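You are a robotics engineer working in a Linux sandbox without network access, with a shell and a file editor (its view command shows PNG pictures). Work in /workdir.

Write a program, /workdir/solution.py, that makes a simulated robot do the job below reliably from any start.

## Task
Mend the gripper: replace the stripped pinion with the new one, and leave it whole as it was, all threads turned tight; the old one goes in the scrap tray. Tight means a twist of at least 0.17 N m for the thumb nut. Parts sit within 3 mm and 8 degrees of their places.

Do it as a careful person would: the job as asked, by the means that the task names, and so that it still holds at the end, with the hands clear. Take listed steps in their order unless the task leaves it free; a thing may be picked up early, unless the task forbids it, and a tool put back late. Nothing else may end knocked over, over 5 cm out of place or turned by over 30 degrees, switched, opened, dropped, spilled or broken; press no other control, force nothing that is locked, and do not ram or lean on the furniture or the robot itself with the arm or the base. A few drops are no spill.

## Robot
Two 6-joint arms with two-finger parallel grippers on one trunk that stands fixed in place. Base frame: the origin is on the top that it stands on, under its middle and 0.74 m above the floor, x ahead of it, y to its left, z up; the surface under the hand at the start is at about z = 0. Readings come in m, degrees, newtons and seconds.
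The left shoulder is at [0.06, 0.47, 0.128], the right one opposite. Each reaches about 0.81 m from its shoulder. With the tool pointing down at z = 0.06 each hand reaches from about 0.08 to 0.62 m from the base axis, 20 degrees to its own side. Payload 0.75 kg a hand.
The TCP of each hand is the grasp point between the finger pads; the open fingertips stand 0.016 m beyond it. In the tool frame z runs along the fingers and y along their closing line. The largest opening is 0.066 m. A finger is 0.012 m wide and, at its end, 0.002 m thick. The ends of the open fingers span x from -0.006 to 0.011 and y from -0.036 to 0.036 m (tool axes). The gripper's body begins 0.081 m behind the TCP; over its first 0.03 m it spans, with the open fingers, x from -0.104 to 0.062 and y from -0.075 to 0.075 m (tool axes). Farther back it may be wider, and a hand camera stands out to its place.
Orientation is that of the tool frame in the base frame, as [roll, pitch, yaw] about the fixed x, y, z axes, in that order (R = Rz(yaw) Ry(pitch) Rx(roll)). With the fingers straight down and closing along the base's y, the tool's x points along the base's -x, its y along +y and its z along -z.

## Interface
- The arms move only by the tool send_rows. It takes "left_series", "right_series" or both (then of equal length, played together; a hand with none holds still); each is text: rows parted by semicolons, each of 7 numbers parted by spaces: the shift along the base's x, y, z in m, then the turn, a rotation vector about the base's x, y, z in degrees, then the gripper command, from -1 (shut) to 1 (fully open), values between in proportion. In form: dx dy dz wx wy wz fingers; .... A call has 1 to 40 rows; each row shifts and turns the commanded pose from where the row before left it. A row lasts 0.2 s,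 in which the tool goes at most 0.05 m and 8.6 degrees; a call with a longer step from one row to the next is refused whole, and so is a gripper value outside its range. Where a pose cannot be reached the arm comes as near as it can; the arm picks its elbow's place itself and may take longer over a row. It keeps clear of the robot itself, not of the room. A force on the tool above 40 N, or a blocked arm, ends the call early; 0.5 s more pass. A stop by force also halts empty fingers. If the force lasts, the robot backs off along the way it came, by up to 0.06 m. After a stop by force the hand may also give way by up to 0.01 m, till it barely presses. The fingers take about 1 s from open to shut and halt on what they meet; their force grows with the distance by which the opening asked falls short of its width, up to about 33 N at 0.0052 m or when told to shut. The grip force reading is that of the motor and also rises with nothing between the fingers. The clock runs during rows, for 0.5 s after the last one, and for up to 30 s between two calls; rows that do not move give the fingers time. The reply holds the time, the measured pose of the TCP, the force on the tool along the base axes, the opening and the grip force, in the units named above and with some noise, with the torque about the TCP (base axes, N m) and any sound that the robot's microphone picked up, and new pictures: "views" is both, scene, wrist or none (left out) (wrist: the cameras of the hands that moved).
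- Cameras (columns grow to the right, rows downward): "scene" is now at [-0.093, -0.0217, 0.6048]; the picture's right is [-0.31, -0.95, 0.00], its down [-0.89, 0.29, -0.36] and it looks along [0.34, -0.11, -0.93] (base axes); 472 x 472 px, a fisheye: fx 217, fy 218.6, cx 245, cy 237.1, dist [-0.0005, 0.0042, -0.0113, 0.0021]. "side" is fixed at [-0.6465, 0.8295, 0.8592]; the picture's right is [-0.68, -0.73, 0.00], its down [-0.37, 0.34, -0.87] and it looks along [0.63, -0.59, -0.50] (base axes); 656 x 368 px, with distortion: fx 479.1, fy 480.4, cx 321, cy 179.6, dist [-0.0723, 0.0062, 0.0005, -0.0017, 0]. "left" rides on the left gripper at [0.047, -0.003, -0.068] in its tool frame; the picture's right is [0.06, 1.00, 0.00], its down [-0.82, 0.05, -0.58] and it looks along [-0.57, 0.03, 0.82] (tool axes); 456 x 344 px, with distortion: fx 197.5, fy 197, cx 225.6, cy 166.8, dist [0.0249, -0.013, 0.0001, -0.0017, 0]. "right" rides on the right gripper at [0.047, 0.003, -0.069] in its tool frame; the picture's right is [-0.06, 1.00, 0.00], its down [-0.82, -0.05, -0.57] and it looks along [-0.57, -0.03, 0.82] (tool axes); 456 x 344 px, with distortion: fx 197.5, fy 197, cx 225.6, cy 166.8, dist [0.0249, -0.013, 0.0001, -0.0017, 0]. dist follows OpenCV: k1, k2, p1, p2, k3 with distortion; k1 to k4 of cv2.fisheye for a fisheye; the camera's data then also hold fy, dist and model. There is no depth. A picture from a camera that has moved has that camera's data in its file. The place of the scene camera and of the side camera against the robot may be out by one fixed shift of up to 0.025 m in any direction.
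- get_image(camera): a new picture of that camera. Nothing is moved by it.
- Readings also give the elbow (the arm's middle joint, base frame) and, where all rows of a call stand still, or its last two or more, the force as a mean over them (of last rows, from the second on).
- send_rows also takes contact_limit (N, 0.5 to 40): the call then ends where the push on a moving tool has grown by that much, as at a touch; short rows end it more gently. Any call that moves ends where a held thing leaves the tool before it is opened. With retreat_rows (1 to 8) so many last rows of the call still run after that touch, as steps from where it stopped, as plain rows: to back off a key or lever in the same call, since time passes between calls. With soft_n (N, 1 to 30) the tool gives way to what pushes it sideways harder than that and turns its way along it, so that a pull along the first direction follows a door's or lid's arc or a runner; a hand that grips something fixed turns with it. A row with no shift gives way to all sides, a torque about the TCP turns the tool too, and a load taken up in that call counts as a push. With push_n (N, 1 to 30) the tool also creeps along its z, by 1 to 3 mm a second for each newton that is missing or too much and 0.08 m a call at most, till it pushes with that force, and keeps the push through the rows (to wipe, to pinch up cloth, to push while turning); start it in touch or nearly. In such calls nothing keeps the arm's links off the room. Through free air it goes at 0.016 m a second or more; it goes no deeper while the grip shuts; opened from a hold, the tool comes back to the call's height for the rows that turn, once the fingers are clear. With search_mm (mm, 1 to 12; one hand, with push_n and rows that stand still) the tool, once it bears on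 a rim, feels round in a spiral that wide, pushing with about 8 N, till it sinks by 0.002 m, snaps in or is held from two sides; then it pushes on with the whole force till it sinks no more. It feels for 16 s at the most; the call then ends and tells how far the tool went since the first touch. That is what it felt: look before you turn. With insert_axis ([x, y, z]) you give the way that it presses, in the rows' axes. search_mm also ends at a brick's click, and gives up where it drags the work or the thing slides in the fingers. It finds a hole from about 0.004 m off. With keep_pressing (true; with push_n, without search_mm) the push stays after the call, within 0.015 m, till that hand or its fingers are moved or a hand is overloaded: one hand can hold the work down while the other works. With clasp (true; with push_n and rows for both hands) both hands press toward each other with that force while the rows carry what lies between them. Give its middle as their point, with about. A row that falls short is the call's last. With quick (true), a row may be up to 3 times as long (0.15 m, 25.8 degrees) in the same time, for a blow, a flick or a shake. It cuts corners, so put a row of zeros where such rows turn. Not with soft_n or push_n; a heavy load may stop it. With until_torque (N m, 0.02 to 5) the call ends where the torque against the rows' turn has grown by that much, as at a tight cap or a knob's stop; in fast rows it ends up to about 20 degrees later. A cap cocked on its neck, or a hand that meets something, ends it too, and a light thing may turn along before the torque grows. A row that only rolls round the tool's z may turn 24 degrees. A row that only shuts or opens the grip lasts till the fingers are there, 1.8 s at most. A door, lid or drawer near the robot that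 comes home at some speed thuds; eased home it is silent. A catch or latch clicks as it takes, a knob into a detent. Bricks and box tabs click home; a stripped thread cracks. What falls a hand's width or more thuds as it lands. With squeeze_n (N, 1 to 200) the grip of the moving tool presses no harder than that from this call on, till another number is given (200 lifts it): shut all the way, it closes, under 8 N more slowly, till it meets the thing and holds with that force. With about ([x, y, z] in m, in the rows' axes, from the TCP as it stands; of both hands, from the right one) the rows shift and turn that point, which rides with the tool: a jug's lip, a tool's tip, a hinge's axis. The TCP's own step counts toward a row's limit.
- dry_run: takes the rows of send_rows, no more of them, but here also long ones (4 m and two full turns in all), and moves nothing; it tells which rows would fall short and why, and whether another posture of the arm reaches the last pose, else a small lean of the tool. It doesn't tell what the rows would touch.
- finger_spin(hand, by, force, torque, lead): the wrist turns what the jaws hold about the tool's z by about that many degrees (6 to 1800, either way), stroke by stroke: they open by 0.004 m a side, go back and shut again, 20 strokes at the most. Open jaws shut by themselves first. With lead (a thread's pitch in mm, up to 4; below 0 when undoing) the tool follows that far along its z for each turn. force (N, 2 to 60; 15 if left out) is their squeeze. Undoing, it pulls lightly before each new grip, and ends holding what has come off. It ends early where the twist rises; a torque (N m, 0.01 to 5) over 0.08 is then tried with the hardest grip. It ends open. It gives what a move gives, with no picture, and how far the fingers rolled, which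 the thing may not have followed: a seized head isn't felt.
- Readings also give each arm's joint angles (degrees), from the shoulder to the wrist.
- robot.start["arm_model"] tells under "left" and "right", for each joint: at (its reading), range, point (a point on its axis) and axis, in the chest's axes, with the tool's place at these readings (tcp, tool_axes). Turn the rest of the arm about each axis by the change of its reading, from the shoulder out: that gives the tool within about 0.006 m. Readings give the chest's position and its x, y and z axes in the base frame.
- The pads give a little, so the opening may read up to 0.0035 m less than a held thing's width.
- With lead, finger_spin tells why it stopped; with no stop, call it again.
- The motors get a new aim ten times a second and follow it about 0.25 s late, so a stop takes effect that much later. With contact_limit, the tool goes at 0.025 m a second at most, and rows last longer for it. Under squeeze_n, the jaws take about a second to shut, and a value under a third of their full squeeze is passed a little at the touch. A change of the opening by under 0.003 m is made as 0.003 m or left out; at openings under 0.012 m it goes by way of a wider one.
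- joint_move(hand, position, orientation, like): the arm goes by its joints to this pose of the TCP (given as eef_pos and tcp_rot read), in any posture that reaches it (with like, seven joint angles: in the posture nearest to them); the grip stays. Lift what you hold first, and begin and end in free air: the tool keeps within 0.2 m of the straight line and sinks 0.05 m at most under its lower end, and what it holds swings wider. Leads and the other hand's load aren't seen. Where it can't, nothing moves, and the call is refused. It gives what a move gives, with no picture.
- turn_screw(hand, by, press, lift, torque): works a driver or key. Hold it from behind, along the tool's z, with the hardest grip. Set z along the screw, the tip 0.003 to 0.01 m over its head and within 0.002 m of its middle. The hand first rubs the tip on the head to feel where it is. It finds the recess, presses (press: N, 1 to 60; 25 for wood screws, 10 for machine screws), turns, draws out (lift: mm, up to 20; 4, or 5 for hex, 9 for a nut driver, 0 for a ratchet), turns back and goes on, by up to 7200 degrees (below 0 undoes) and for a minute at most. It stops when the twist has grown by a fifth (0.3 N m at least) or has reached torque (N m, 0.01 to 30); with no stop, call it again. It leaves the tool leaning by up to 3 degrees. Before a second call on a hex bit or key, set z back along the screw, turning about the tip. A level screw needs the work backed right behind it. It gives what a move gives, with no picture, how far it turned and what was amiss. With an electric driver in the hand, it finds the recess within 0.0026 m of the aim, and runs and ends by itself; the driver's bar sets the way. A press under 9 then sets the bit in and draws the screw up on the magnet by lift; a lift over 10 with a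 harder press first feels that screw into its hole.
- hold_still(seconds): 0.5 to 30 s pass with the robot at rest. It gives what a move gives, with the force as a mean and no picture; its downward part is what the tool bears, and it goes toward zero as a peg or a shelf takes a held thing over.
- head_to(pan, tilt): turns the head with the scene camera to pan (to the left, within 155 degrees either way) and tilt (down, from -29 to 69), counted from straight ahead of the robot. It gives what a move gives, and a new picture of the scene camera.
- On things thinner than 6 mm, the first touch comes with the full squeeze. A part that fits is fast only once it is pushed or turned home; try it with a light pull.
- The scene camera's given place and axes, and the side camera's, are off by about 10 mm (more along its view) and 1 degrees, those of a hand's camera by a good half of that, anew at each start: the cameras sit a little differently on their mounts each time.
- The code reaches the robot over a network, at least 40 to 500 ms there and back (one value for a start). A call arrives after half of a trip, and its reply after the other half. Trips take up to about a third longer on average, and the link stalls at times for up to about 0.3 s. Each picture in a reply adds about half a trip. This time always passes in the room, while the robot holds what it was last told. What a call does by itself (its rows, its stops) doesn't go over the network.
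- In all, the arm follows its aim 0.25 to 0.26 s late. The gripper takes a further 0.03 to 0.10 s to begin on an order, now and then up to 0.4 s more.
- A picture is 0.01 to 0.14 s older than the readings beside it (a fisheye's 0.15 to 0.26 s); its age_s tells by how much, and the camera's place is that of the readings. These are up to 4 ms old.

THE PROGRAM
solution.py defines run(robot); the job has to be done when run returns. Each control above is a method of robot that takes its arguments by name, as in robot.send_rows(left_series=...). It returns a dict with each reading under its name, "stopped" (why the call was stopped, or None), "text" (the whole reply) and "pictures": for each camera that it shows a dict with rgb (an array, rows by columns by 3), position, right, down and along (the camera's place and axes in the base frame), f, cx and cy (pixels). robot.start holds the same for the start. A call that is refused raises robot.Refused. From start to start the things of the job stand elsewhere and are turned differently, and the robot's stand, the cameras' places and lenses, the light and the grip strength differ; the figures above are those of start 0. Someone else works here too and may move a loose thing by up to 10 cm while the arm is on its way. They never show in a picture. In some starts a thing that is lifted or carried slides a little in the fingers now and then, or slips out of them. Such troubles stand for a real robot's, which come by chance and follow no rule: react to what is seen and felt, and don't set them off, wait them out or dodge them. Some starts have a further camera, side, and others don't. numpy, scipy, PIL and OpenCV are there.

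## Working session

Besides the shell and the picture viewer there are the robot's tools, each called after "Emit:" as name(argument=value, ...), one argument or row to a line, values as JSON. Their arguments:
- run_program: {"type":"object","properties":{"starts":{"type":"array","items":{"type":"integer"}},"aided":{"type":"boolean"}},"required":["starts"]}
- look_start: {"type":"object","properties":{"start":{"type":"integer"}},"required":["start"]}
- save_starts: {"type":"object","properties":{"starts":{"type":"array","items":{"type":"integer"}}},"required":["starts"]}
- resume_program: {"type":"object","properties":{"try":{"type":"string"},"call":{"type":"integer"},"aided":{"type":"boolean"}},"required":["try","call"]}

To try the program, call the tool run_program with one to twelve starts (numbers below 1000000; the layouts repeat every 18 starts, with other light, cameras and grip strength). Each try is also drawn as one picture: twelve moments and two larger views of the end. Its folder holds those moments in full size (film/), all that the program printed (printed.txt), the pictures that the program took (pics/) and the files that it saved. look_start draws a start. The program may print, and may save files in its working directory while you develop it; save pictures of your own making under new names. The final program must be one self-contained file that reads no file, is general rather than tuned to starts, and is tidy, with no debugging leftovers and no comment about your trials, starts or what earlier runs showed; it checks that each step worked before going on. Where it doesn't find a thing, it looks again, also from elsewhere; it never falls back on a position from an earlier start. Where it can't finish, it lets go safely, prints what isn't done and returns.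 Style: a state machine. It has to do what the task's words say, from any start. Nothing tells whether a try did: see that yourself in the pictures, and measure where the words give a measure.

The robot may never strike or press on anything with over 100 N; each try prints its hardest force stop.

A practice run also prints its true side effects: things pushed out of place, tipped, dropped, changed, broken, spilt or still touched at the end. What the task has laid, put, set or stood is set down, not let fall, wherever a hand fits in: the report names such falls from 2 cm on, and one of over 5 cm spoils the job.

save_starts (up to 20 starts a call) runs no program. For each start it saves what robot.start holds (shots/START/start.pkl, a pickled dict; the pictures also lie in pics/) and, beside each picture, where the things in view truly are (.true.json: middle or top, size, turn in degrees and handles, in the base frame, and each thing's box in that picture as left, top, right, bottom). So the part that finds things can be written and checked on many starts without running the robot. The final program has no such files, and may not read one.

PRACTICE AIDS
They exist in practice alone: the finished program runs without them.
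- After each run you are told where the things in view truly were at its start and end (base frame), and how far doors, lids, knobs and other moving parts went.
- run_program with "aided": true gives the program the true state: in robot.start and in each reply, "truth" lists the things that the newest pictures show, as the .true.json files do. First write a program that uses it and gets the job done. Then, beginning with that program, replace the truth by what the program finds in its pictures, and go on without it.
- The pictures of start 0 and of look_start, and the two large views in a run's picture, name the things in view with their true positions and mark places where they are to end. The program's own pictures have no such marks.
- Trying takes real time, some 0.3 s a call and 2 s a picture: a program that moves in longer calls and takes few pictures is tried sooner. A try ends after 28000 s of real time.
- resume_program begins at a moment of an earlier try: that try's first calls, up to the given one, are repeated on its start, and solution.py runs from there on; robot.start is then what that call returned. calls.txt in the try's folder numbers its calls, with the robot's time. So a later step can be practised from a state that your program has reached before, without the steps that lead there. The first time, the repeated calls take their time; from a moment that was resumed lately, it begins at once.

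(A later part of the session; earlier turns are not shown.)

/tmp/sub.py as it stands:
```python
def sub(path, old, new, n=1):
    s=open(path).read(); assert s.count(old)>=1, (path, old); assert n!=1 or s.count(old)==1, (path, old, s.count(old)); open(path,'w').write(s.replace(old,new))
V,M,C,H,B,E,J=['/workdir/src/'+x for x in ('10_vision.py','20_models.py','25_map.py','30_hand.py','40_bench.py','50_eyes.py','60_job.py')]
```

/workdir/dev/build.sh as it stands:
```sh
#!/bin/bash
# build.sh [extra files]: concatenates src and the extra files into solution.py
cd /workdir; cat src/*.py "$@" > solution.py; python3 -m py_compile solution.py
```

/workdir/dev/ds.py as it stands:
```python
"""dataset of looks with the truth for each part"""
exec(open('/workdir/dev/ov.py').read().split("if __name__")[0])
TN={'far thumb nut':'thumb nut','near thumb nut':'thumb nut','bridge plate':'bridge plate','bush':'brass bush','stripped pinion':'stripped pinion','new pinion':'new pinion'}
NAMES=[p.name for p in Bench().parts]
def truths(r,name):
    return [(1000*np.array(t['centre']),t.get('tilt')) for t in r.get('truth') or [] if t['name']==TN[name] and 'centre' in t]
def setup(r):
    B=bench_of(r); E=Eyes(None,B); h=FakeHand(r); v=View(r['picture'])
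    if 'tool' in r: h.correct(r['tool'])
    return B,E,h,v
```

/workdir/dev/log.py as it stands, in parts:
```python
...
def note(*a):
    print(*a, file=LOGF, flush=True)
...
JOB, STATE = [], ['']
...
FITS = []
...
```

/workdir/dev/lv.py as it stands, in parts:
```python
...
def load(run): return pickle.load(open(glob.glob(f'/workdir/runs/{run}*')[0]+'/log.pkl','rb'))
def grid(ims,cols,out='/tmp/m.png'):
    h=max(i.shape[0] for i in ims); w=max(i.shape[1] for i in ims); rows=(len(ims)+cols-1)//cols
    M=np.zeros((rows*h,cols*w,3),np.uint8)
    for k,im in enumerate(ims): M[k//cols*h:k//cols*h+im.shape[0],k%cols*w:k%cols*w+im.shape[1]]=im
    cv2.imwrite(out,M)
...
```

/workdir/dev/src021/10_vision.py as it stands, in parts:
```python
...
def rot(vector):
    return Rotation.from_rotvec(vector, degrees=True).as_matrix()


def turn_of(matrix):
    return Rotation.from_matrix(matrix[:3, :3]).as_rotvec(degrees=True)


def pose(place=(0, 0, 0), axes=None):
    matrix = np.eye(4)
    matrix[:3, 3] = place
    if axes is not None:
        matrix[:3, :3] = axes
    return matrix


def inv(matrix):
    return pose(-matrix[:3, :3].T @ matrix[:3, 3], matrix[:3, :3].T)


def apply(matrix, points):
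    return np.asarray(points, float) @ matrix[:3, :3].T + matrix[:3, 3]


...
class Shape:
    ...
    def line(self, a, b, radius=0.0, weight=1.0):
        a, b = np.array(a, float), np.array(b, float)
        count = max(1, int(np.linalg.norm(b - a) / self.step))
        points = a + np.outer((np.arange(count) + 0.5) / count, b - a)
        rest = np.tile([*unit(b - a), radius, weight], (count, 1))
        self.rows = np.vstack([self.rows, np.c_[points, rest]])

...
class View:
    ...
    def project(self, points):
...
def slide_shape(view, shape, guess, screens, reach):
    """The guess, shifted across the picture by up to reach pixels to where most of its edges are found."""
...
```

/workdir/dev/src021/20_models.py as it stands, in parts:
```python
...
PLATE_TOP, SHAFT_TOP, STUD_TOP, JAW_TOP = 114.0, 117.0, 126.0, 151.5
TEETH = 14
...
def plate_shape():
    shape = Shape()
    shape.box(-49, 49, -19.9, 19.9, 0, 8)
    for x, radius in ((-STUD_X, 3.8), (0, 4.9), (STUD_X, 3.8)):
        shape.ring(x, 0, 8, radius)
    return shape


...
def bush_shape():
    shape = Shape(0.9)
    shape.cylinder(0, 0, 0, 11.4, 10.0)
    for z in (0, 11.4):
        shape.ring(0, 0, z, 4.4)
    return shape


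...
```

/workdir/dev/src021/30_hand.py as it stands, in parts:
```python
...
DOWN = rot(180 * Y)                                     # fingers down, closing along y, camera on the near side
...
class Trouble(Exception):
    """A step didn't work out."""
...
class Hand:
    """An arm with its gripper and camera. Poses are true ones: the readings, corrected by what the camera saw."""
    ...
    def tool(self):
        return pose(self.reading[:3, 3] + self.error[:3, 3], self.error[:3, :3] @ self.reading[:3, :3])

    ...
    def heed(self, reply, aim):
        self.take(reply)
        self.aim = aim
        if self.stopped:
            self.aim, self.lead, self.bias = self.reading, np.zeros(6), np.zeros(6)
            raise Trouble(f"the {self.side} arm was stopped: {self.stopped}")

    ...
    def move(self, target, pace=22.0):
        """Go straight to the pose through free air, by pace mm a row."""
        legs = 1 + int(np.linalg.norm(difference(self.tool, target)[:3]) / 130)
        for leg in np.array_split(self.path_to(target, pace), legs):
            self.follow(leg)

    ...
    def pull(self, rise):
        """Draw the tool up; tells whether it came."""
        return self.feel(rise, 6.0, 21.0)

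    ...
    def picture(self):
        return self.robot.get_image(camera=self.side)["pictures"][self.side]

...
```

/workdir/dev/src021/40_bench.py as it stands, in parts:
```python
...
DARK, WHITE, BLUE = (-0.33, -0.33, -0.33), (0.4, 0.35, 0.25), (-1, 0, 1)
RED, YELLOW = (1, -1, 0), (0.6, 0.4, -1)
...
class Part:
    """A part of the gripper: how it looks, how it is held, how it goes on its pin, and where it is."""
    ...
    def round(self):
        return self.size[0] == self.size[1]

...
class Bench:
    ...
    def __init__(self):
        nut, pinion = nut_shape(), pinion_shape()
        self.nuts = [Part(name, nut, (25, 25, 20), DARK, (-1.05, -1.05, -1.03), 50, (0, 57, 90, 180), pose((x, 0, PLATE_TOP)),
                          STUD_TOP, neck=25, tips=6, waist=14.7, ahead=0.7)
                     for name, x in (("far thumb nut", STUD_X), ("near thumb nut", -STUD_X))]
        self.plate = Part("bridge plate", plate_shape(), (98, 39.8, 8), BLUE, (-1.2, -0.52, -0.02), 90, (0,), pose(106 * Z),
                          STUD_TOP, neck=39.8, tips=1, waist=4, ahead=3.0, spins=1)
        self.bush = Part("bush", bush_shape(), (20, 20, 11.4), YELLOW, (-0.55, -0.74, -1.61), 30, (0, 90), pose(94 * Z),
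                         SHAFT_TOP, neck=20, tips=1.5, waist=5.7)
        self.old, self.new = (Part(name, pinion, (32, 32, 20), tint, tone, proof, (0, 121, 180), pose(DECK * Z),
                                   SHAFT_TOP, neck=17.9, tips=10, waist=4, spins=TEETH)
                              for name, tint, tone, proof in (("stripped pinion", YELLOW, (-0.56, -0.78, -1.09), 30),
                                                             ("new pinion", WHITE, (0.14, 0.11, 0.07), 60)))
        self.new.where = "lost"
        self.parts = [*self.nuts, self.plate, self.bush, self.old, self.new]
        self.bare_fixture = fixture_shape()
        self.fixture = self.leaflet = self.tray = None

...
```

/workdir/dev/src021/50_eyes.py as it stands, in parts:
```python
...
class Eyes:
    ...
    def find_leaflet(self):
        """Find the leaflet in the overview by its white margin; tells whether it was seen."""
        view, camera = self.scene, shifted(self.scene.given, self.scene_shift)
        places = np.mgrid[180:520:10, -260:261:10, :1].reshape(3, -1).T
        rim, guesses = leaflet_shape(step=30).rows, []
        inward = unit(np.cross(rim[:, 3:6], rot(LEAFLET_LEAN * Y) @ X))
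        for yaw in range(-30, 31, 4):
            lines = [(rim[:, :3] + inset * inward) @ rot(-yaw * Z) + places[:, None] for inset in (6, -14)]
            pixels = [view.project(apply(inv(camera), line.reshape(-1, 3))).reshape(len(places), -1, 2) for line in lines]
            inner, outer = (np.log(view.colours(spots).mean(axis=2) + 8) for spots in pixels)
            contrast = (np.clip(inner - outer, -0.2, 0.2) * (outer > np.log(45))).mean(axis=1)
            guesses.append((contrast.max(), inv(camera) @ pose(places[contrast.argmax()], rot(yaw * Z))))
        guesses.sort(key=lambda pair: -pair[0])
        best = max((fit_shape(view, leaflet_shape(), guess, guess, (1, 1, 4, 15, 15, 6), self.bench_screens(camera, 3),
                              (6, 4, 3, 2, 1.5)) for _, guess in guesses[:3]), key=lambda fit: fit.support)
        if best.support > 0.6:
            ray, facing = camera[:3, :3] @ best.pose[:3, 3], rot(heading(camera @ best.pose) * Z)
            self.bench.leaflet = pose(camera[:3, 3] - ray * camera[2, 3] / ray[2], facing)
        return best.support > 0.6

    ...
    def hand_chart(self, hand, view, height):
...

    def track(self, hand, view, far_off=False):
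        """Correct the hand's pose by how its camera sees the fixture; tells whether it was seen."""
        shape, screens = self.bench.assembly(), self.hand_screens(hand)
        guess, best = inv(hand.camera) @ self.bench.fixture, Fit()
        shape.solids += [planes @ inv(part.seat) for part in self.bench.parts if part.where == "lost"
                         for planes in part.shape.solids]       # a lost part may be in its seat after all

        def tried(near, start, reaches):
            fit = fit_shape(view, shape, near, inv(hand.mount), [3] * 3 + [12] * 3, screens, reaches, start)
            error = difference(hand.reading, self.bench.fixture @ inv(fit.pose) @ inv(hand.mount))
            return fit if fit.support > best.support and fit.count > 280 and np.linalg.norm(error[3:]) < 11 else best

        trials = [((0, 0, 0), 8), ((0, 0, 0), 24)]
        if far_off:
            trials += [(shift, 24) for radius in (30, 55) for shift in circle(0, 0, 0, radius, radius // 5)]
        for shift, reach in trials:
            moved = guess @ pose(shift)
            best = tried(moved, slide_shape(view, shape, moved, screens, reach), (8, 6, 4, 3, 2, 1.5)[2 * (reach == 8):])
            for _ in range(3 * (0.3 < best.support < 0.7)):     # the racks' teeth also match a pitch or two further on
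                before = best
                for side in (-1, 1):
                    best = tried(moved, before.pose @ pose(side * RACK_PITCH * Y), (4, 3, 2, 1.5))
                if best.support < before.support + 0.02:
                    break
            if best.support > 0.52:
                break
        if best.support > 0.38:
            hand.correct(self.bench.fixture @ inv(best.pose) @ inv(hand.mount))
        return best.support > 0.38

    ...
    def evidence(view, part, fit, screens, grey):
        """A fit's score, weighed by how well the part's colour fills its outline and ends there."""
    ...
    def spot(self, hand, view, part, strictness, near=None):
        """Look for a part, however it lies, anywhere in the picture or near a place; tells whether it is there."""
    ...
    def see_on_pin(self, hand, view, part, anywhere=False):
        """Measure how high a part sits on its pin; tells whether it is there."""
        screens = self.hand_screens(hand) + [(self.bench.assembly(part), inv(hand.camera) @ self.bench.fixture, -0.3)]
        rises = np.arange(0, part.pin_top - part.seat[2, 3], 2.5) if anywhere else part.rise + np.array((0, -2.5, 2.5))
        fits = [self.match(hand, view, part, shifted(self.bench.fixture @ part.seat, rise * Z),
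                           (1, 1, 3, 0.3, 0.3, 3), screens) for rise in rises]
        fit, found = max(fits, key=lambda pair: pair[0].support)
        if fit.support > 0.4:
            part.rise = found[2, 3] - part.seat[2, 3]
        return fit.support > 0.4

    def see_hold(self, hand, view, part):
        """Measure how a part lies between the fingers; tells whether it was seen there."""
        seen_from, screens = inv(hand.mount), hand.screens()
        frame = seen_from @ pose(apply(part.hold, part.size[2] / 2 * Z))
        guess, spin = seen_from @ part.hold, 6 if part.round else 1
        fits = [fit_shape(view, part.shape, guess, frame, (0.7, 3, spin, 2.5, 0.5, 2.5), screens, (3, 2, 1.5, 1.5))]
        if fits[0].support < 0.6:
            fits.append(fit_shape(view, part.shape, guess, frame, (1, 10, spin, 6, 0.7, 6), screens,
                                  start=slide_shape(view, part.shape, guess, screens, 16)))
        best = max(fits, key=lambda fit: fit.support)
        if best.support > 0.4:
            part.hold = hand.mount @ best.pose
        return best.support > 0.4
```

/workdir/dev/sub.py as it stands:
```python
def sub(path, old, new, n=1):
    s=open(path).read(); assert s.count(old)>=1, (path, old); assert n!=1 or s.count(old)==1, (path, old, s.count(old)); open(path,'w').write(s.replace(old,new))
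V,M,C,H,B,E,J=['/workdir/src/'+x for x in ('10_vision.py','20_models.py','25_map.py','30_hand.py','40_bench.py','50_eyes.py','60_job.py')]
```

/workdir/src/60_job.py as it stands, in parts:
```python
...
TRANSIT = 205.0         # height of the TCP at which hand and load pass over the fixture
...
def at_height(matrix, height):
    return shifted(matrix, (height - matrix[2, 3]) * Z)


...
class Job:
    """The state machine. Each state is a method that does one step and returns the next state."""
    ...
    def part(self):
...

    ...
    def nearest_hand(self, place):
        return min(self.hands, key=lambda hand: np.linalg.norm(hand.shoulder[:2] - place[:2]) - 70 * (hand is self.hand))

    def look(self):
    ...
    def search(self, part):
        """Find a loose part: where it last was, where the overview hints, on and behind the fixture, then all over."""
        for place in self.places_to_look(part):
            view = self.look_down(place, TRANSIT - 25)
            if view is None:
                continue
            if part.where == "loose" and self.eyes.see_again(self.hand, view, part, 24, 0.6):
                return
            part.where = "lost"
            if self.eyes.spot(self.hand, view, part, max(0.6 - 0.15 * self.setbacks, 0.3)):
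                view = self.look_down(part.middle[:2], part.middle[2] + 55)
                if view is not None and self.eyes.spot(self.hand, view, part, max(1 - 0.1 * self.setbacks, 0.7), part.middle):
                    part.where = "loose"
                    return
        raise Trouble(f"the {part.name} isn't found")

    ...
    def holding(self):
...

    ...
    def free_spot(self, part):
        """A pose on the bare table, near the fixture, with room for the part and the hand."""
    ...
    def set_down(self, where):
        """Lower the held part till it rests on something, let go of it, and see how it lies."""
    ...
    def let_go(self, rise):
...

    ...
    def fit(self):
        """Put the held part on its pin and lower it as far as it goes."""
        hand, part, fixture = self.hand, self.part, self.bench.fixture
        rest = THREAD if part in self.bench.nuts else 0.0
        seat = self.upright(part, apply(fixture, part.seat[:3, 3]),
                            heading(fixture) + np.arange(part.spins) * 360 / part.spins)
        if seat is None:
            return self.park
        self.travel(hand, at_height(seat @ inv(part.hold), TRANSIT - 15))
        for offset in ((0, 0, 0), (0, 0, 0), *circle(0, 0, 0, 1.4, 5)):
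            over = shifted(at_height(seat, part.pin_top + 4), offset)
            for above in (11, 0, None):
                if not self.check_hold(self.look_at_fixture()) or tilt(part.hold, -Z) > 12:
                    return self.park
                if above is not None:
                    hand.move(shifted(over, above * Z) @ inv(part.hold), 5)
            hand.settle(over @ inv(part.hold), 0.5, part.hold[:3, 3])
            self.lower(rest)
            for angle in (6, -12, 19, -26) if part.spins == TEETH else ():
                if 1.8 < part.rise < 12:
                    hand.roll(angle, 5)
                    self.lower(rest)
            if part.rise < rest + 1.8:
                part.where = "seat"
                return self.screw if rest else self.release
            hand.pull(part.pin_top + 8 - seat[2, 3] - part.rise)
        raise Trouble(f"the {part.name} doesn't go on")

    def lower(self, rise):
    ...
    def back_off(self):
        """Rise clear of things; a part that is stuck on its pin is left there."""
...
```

```bash
cd /workdir; grep -n "see_hold new pinion" -B3 runs/021_start215/log.txt runs/021_start203/log.txt runs/021_start204/log.txt runs/020_start20[3-4]/log.txt | grep "look\|see_hold" | cut -c1-220 | head -60
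```

```text
runs/021_start215/log.txt-718-  look 74 left t 1063.5
runs/021_start215/log.txt:720:    see_hold new pinion True [((0.69), np.int64(192))] 1 hold [ 1.5  -0.08 26.12] [ -1.71   0.15 172.49] 0.0s
runs/021_start215/log.txt-729-  look 75 left t 1078.6
runs/021_start215/log.txt:732:    see_hold new pinion False [((0.37), np.int64(102)), ((0.35), np.int64(96))] 2 hold [ 1.5  -0.08 26.12] [ -1.71   0.15 172.49] 0.0s
runs/021_start215/log.txt-741-  look 77 left t 1092.7
runs/021_start215/log.txt:743:    see_hold new pinion False [((0.34), np.int64(96)), ((0.34), np.int64(93))] 2 hold [ 1.5  -0.08 26.12] [ -1.71   0.15 172.49] 0.0s
runs/021_start215/log.txt-802-  look 84 left t 1155.9
runs/021_start215/log.txt:805:    see_hold new pinion True [((0.65), np.int64(183))] 1 hold [ 1.68  0.03 26.83] [  0.21   0.4  169.56] 0.0s
runs/021_start215/log.txt-813-  look 85 left t 1168.8
runs/021_start215/log.txt:816:    see_hold new pinion True [((0.66), np.int64(186))] 1 hold [ 1.9   0.2  26.57] [  1.81   0.96 169.29] 0.0s
runs/021_start215/log.txt-818-  look 86 left t 1172.0
runs/021_start215/log.txt:821:    see_hold new pinion True [((0.65), np.int64(186))] 1 hold [ 2.01  0.21 26.17] [  0.31   0.92 169.2 ] 0.0s
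runs/021_start215/log.txt-823-  look 87 left t 1174.5
runs/021_start215/log.txt:826:    see_hold new pinion True [((0.69), np.int64(195))] 1 hold [ 2.06  0.2  26.12] [  0.6    1.04 169.38] 0.0s
runs/021_start215/log.txt-848-  look 88 left t 1214.2
runs/021_start215/log.txt:851:    see_hold new pinion True [((0.51), np.int64(145)), ((0.51), np.int64(145))] 2 hold [ 1.6   0.17 26.4 ] [  0.66   0.98 170.75] 0.0s
runs/021_start203/log.txt-776-  look 80 right t 1247.8
runs/021_start203/log.txt:779:    see_hold new pinion True [((0.54), np.int64(156)), ((0.53), np.int64(155))] 2 hold [ 1.43 -0.08 27.25] [-0.53 -1.16 52.33] 0.0s
runs/021_start203/log.txt-787-  look 81 right t 1266.8
runs/021_start203/log.txt:790:    see_hold new pinion True [((0.45), np.int64(129)), ((0.43), np.int64(126))] 2 hold [ 1.49 -0.16 28.88] [ 1.16  2.21 51.96] 0.0s
runs/021_start203/log.txt-792-  look 82 right t 1270.4
runs/021_start203/log.txt:795:    see_hold new pinion True [((0.54), np.int64(158)), ((0.54), np.int64(158))] 2 hold [ 2.   -0.05 27.96] [ 1.73  1.64 51.73] 0.0s
runs/021_start203/log.txt-797-  look 83 right t 1273.4
runs/021_start203/log.txt:800:    see_hold new pinion True [((0.53), np.int64(155)), ((0.53), np.int64(154))] 2 hold [ 2.1  -0.1  27.77] [ 2.11  1.44 51.81] 0.0s
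runs/021_start203/log.txt-822-  look 84 right t 1315.2
runs/021_start203/log.txt:825:    see_hold new pinion False [((0.39), np.int64(112)), ((0.38), np.int64(109))] 2 hold [ 2.1  -0.1  27.77] [ 2.11  1.44 51.81] 0.0s
runs/021_start204/log.txt-719-  look 74 right t 1142.8
runs/021_start204/log.txt:722:    see_hold new pinion True [((0.57), np.int64(97)), ((0.54), np.int64(88))] 2 hold [-5.1   0.   24.16] [ 25.39 -24.7  -89.86] 0.0s
runs/021_start204/log.txt-733-  look 76 right t 1165.6
runs/021_start204/log.txt:735:    see_hold new pinion True [((0.66), np.int64(123))] 1 hold [-5.56 -0.02 25.15] [ 23.59 -23.08 -90.24] 0.0s
runs/021_start204/log.txt-787-  look 83 right t 1235.1
runs/021_start204/log.txt:789:    see_hold new pinion True [((0.57), np.int64(162)), ((0.56), np.int64(160))] 2 hold [ 1.68 -0.06 26.7 ] [   0.08   -0.   -176.61] 0.0s
runs/021_start204/log.txt-798-  look 84 right t 1251.4
runs/021_start204/log.txt:801:    see_hold new pinion True [((0.51), np.int64(145)), ((0.5), np.int64(143))] 2 hold [ 1.91 -0.33 27.27] [  -5.99    0.49 -175.69] 0.0s
runs/021_start204/log.txt-803-  look 85 right t 1255.3
runs/021_start204/log.txt:806:    see_hold new pinion True [((0.51), np.int64(145)), ((0.51), np.int64(144))] 2 hold [ 1.67 -0.43 27.29] [  -4.15    0.41 -175.59] 0.0s
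runs/021_start204/log.txt-808-  look 86 right t 1258.1
runs/021_start204/log.txt:811:    see_hold new pinion True [((0.52), np.int64(148)), ((0.51), np.int64(147))] 2 hold [ 2.47 -0.22 26.81] [  -7.01    0.02 -176.08] 0.0s
runs/021_start204/log.txt-822-  look 87 right t 1281.8
runs/021_start204/log.txt:825:    see_hold new pinion True [((0.55), np.int64(159)), ((0.54), np.int64(156))] 2 hold [ 2.29 -0.33 26.53] [  -5.55   -0.19 -175.85] 0.0s
runs/021_start204/log.txt-829-  look 88 right t 1288.3
runs/021_start204/log.txt:832:    see_hold new pinion True [((0.5), np.int64(144)), ((0.5), np.int64(144))] 2 hold [ 2.37 -0.27 26.7 ] [  -6.24   -0.43 -175.85] 0.0s
runs/021_start204/log.txt-834-  look 89 right t 1291.0
runs/021_start204/log.txt:837:    see_hold new pinion True [((0.5), np.int64(145)), ((0.5), np.int64(144))] 2 hold [ 2.45 -0.17 26.58] [  -5.8    -0.89 -176.09] 0.0s
runs/021_start204/log.txt-839-  look 90 right t 1294.1
runs/021_start204/log.txt:842:    see_hold new pinion True [((0.52), np.int64(150)), ((0.52), np.int64(149))] 2 hold [ 2.24 -0.31 26.76] [  -5.85   -0.26 -176.09] 0.0s
runs/021_start204/log.txt-867-  look 91 right t 1346.3
runs/021_start204/log.txt:870:    see_hold new pinion False [((0.39), np.int64(113)), ((0.38), np.int64(109))] 2 hold [ 2.24 -0.31 26.76] [  -5.85   -0.26 -176.09] 0.0s
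```

```bash
cd /workdir; cat > dev/t10.py <<'EOF'
"""t10.py run:idx ...  crops with and without fits"""
exec(open('/workdir/dev/ds.py').read())
ims=[]; cache={}
for a in sys.argv[1:]:
    run,i=a.split(':')
    if run not in cache: cache[run]=load(run)
    r=cache[run][int(i)]; ims.append(picture(r,3.2,64)); ims.append(picture(r,3.2,64,logged=False))
grid(ims,4)
EOF
OPENBLAS_NUM_THREADS=1 python3 dev/t10.py 021_start215:{74,75,77} 021_start203:84 021_start204:{91,90}
```

```text
(no output)
```

View /tmp/m.png

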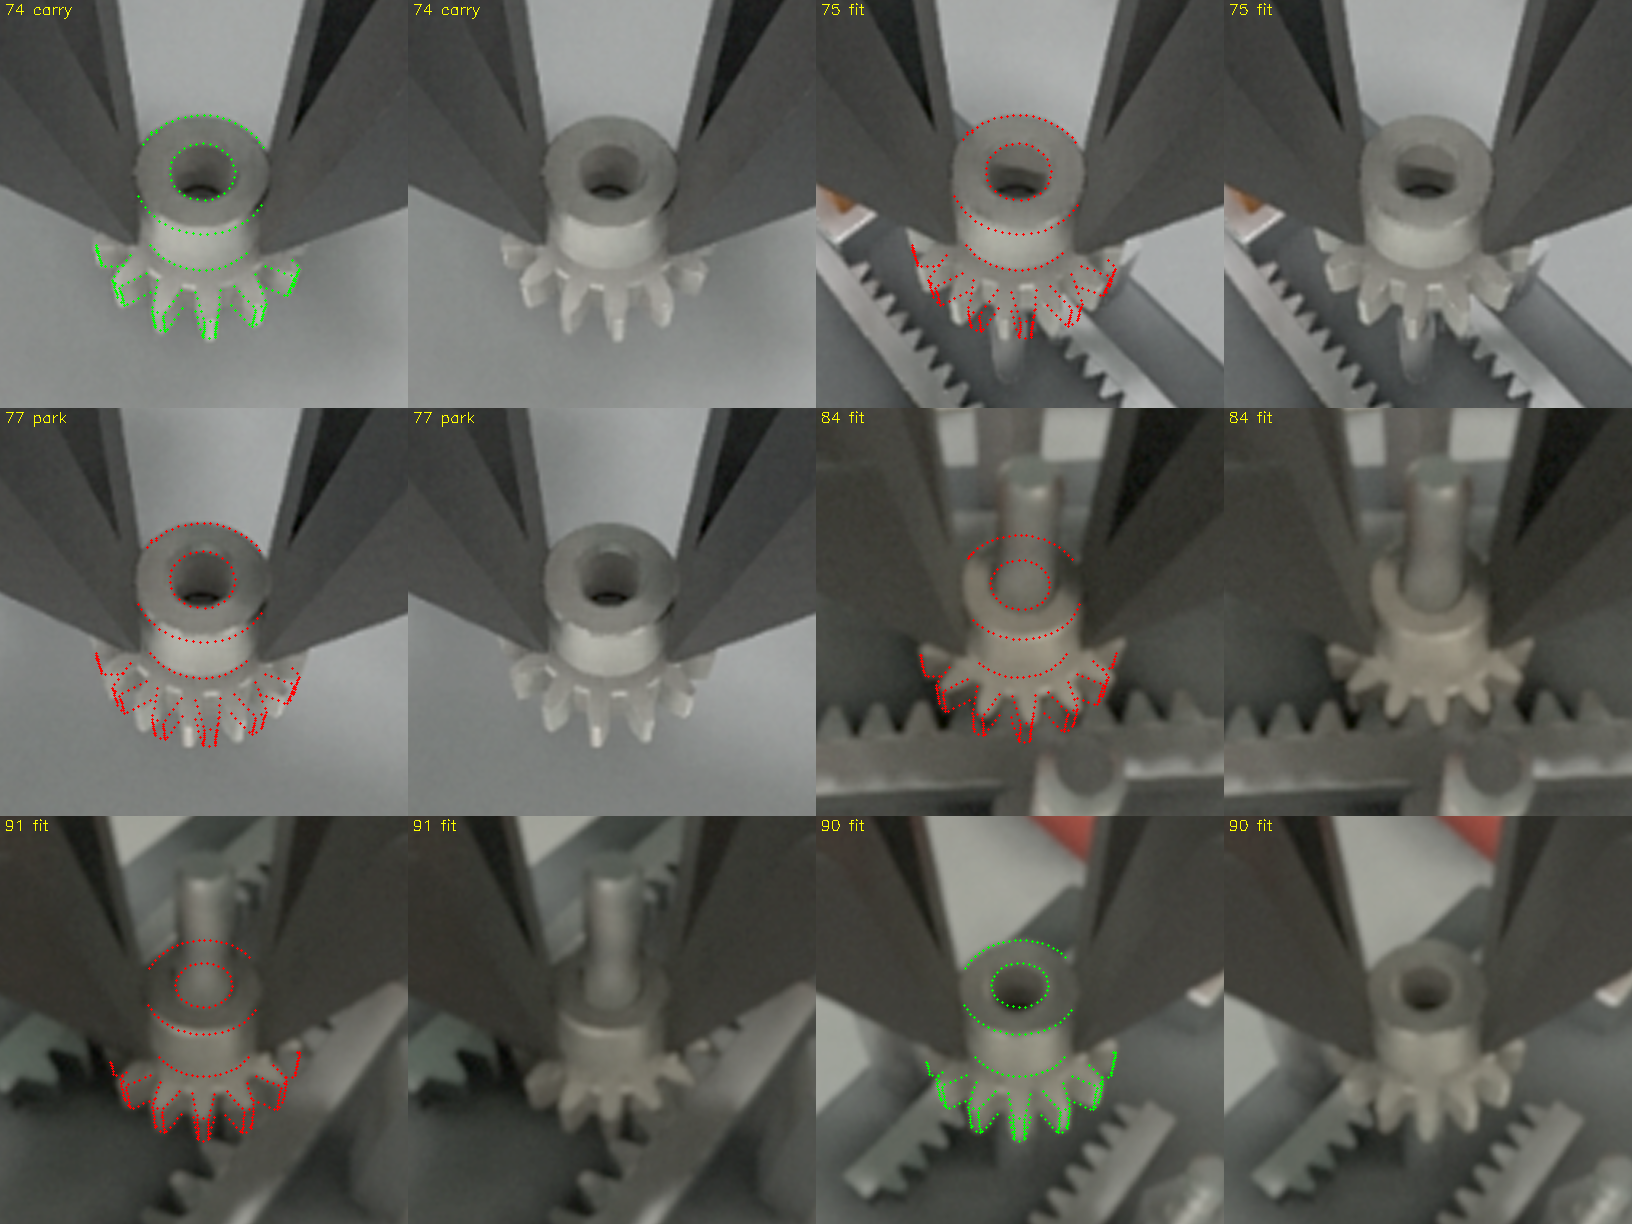

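```bash
cd /workdir; cat > /tmp/e.py <<'EOF'
exec(open('/workdir/dev/sub.py').read())
sub(E,'''        fit, found = max(fits, key=lambda pair: pair[0].support)
        if fit.support > 0.4:
            part.rise = found[2, 3] - part.seat[2, 3]
        return fit.support > 0.4
''','''        fit, found = max(fits, key=lambda pair: pair[0].support)
        seen = fit.support > 0.45 or (fit.support > 0.3 and self.evidence(
            view, part, fit, screens, self.hand_chart(hand, view, 0).grey) > 0.5 * part.proof)
        if seen:
            part.rise = found[2, 3] - part.seat[2, 3]
        return seen
''')
sub(E,'''        if fits[0].support < 0.6:
            fits.append(fit_shape(view, part.shape, guess, frame, (1, 10, spin, 6, 0.7, 6), screens,
                                  start=slide_shape(view, part.shape, guess, screens, 16)))
        best = max(fits, key=lambda fit: fit.support)
        if best.support > 0.4:
            part.hold = hand.mount @ best.pose
        return best.support > 0.4
''','''        if fits[0].support < 0.6:       # it may have slid or turned
            for angle in (0, 9, -9) if part.spins == TEETH else (0,):
                turned = guess @ pose(axes=rot(angle * Z))
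                fits.append(fit_shape(view, part.shape, turned, frame, (1, 10, spin, 6, 0.7, 6), screens,
                                      start=slide_shape(view, part.shape, turned, screens, 16)))
        best = max(fits, key=lambda fit: fit.support)
        if best.support > 0.36:
            part.hold = hand.mount @ best.pose
        return best.support > 0.36
''')
sub(J,'''            hand.pull(part.pin_top + 8 - seat[2, 3] - part.rise)
        raise Trouble(f"the {part.name} doesn't go on")
''','''            if not hand.pull(part.pin_top + 8 - seat[2, 3] - part.rise):
                raise Trouble(f"the {part.name} is stuck")
        return self.park
''')
sub(B,'''        self.nuts = [Part(name, nut, (25, 25, 20), DARK, (-1.05, -1.05, -1.03), 50, (0, 57, 90, 180), pose((x, 0, PLATE_TOP)),
                          STUD_TOP, neck=25, tips=6, waist=14.7, ahead=0.7)
''','''        self.nuts = [Part(name, nut, (25, 25, 20), DARK, (-1.05, -1.05, -1.03), 50, (0, 57, 90, 180),
                          pose((x, 0, PLATE_TOP)), STUD_TOP, neck=25, tips=6, waist=14.7, ahead=0.7)
''')
sub(B,'''        self.plate = Part("bridge plate", plate_shape(), (98, 39.8, 8), BLUE, (-1.2, -0.52, -0.02), 90, (0,), pose(106 * Z),
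                          STUD_TOP, neck=39.8, tips=1, waist=4, ahead=3.0, spins=1)
        self.bush = Part("bush", bush_shape(), (20, 20, 11.4), YELLOW, (-0.55, -0.74, -1.61), 30, (0, 90), pose(94 * Z),
                         SHAFT_TOP, neck=20, tips=1.5, waist=5.7)
''','''        self.plate = Part("bridge plate", plate_shape(), (98, 39.8, 8), BLUE, (-1.2, -0.52, -0.02), 90, (0,),
                          pose(106 * Z), STUD_TOP, neck=39.8, tips=1, waist=4, ahead=3.0, spins=1)
        self.bush = Part("bush", bush_shape(), (20, 20, 11.4), YELLOW, (-0.55, -0.74, -1.61), 30, (0, 90),
                         pose(94 * Z), SHAFT_TOP, neck=20, tips=1.5, waist=5.7)
''')
sub(E,'''            pixels = [view.project(apply(inv(camera), line.reshape(-1, 3))).reshape(len(places), -1, 2) for line in lines]
''','''            pixels = view.project(apply(inv(camera), np.reshape(lines, (-1, 3)))).reshape(2, len(places), -1, 2)
''')
sub(E,'''            best = tried(moved, slide_shape(view, shape, moved, screens, reach), (8, 6, 4, 3, 2, 1.5)[2 * (reach == 8):])
''','''            reaches = (4, 3, 2, 1.5) if reach == 8 else (8, 6, 4, 3, 2, 1.5)
            best = tried(moved, slide_shape(view, shape, moved, screens, reach), reaches)
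''')
sub(J,'''        return min(self.hands, key=lambda hand: np.linalg.norm(hand.shoulder[:2] - place[:2]) - 70 * (hand is self.hand))
''','''        return min(self.hands, key=lambda hand: np.linalg.norm(hand.shoulder[:2] - place) - 70 * (hand is self.hand))
''')
sub(J,'''                if view is not None and self.eyes.spot(self.hand, view, part, max(1 - 0.1 * self.setbacks, 0.7), part.middle):
''','''                strictness = max(1 - 0.1 * self.setbacks, 0.7)
                if view is not None and self.eyes.spot(self.hand, view, part, strictness, part.middle):
''')
EOF
python3 /tmp/e.py; awk 'length>120 {print FILENAME": "FNR": "length}' src/*.py
cat > dev/t11.py <<'EOF'
"""see_hold replayed on logged pictures"""
exec(open('/workdir/dev/ds.py').read())
cache={}
for a in sys.argv[1:]:
    run,i=a.split(':')
    if run not in cache: cache[run]=load(run)
    r=cache[run][int(i)]; B,E,h,v=setup(r); part=[p for p in B.parts if p.where=='hand'][0]
    _fs=globals().setdefault('_fs0',fit_shape); FITS=[]
    def fit_shape(*a,**k):
        f=_fs0(*a,**k); FITS.append(f); return f
    print(a,part.name,E.see_hold(h,v,part),[round(float(f.support),2) for f in FITS],part.hold[:3,3],turn_of(part.hold@pose(axes=DOWN)))
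EOF
OPENBLAS_NUM_THREADS=1 python3 dev/t11.py 021_start215:{74,75,77} 021_start203:84 021_start204:{91,90}; grep -h "was stopped" runs/0{1,2}*/log.txt | cut -c1-200 | sort | uniq -c | sort -rn | head -20
```

```text
021_start215:74 new pinion True [0.69] [ 1.5  -0.08 26.12] [ -1.71   0.15 172.49]
021_start215:75 new pinion True [0.35, 0.37, 0.64, 0.64] [ 1.6   0.08 26.23] [  0.09   0.58 157.21]
021_start215:77 new pinion True [0.34, 0.34, 0.42, 0.65] [ 1.58  0.02 26.73] [  -2.77    0.44 -177.19]
021_start203:84 new pinion True [0.39, 0.38, 0.35, 0.19] [ 3.34 -0.32 26.96] [ 3.8   4.93 50.52]
021_start204:91 new pinion True [0.39, 0.38, 0.39, 0.45] [ 2.55  0.04 24.87] [  -1.06    0.33 -177.32]
021_start204:90 new pinion True [0.52, 0.52, 0.52, 0.53] [ 2.05 -0.45 26.95] [  -5.57    0.41 -175.62]
      3 TROUBLE unscrew Trouble('the right arm was stopped: stopped in row 4 (right hand): the force on the tool passed its limit at 40 N (the readings are from after the stop); the commanded pose is now the 
      2 TROUBLE park Trouble('the right arm was stopped: stopped in row 5 (right hand): the force on the tool passed its limit at 43 N (the readings are from after the stop); the commanded pose is now the mea
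      1 TROUBLE screw Trouble('the right arm was stopped: stopped in row 9 (right hand): the force on the tool passed its limit at 59 N (the readings are from after the stop); the commanded pose is now the me
      1 TROUBLE screw Trouble('the right arm was stopped: stopped in row 6 (right hand): the held thing left the tool; the commanded pose is now the measured one')
      1 TROUBLE screw Trouble('the right arm was stopped: stopped in row 3 (right hand): the force on the tool passed its limit at 49 N (the readings are from after the stop); the commanded pose is now the me
      1 TROUBLE register Trouble('the left arm was stopped: stopped in row 6 (left hand): the force on the tool passed its limit at 92 N (the readings are from after the stop); the commanded pose is now the m
      1 TROUBLE register Trouble('the left arm was stopped: stopped in row 6 (left hand): the force on the tool passed its limit at 43 N (the readings are from after the stop); the commanded pose is now the m
      1 TROUBLE park Trouble('the right arm was stopped: stopped in row 4 (right hand): the force on the tool passed its limit at 45 N (the readings are from after the stop); the commanded pose is now the mea
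      1 TROUBLE lift Trouble('the right arm was stopped: stopped in row 5 (right hand): the held thing left the tool; the commanded pose is now the measured one')
      1 TROUBLE fit Trouble('the right arm was stopped: stopped in row 8 (right hand): the held thing left the tool; the commanded pose is now the measured one')
```

```bash
cd /workdir; cat > dev/exp7.py <<'EOF'


# ---- recovery from parts that leave the fingers (practice only: the fingers are opened on the way)
PATIENCE = 5
ARM = dict(step=None, left=None, rng=None)
_send = Hand.send
def _send2(self, steps):
    job = JOB[0] if JOB else None
    if job and job.plan and job.hand is self and job.part.where == 'hand' and self.grip < 0 and STATE[0] in ('lift', 'park', 'scrap', 'fit'):
        if ARM['rng'] is None: ARM['rng'] = np.random.default_rng(int(abs(job.bench.fixture[0, 3] * 1000 + self.reply['t'] * 10)))
        rng = ARM['rng']
        if ARM['step'] != len(job.plan):
            ARM['step'] = len(job.plan)
            ARM['left'] = rng.choice([rng.uniform(25, 120), rng.uniform(25, 420)]) if rng.random() < (0.45 if job.part is not job.bench.new else 0.9) else None
        if ARM['left'] is not None:
            gone = np.cumsum([np.linalg.norm(s[:3]) for s in steps])
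            if gone[-1] > ARM['left']:
                k = int(np.searchsorted(gone, ARM['left'])); ARM['left'] = None
                rows = [(s, -1.0) for s in steps[:k]] + [(s, 0.8) for s in list(steps[k:k + 2])] + [(np.zeros(6), 0.8)] * 2
                text = "; ".join(" ".join(f"{v:.6f}" for v in (*(s[:3] / 1000), *s[3:], g)) for s, g in rows[-40:])
                aim = self.aim
                for s, _ in rows[-40:]: aim = pose(aim[:3, 3] + s[:3], rot(s[3:]) @ aim[:3, :3])
                self.heed(self.robot.send_rows(**{self.side + "_series": text}), aim)
                _send(self, [np.zeros(6)] * 6)
                note('DROP', job.part.name, job.goal, 'at', self.tool[:3, 3], 'rel', apply(inv(job.bench.fixture), self.tool[:3, 3]))
                raise Trouble('dropped on purpose')
            ARM['left'] -= gone[-1]
    _send(self, steps)
Hand.send = _send2
def _skip(self):
    part, B = self.part, self.bench
    note('FAILED', part.name, self.goal); print('FAILED', part.name, self.goal)
    self.back_off()
    if self.holding(): self.set_down(self.free_spot(part))
    gone = [part] + (B.nuts if part is B.plate else [])
    if part.where == 'seat' and self.goal != 'seat' or part is B.new: self.plan = []
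    self.plan = [(p, g) for p, g in self.plan if p not in gone]; self.setbacks = 0
    return self.choose
Job.give_up = _skip
def _noscrew(self):
    self.let_go(22); self.hand.move(at_height(self.hand.tool, TRANSIT), 10); return self.step_done
Job.screw = _noscrew
_done = Job.step_done
def _done2(self):
    note('DONE', self.part.name, self.goal, 'setbacks', self.setbacks); return _done(self)
Job.step_done = _done2
EOF
dev/build.sh dev/log.py dev/exp7.py
```

```text
(no output)
```

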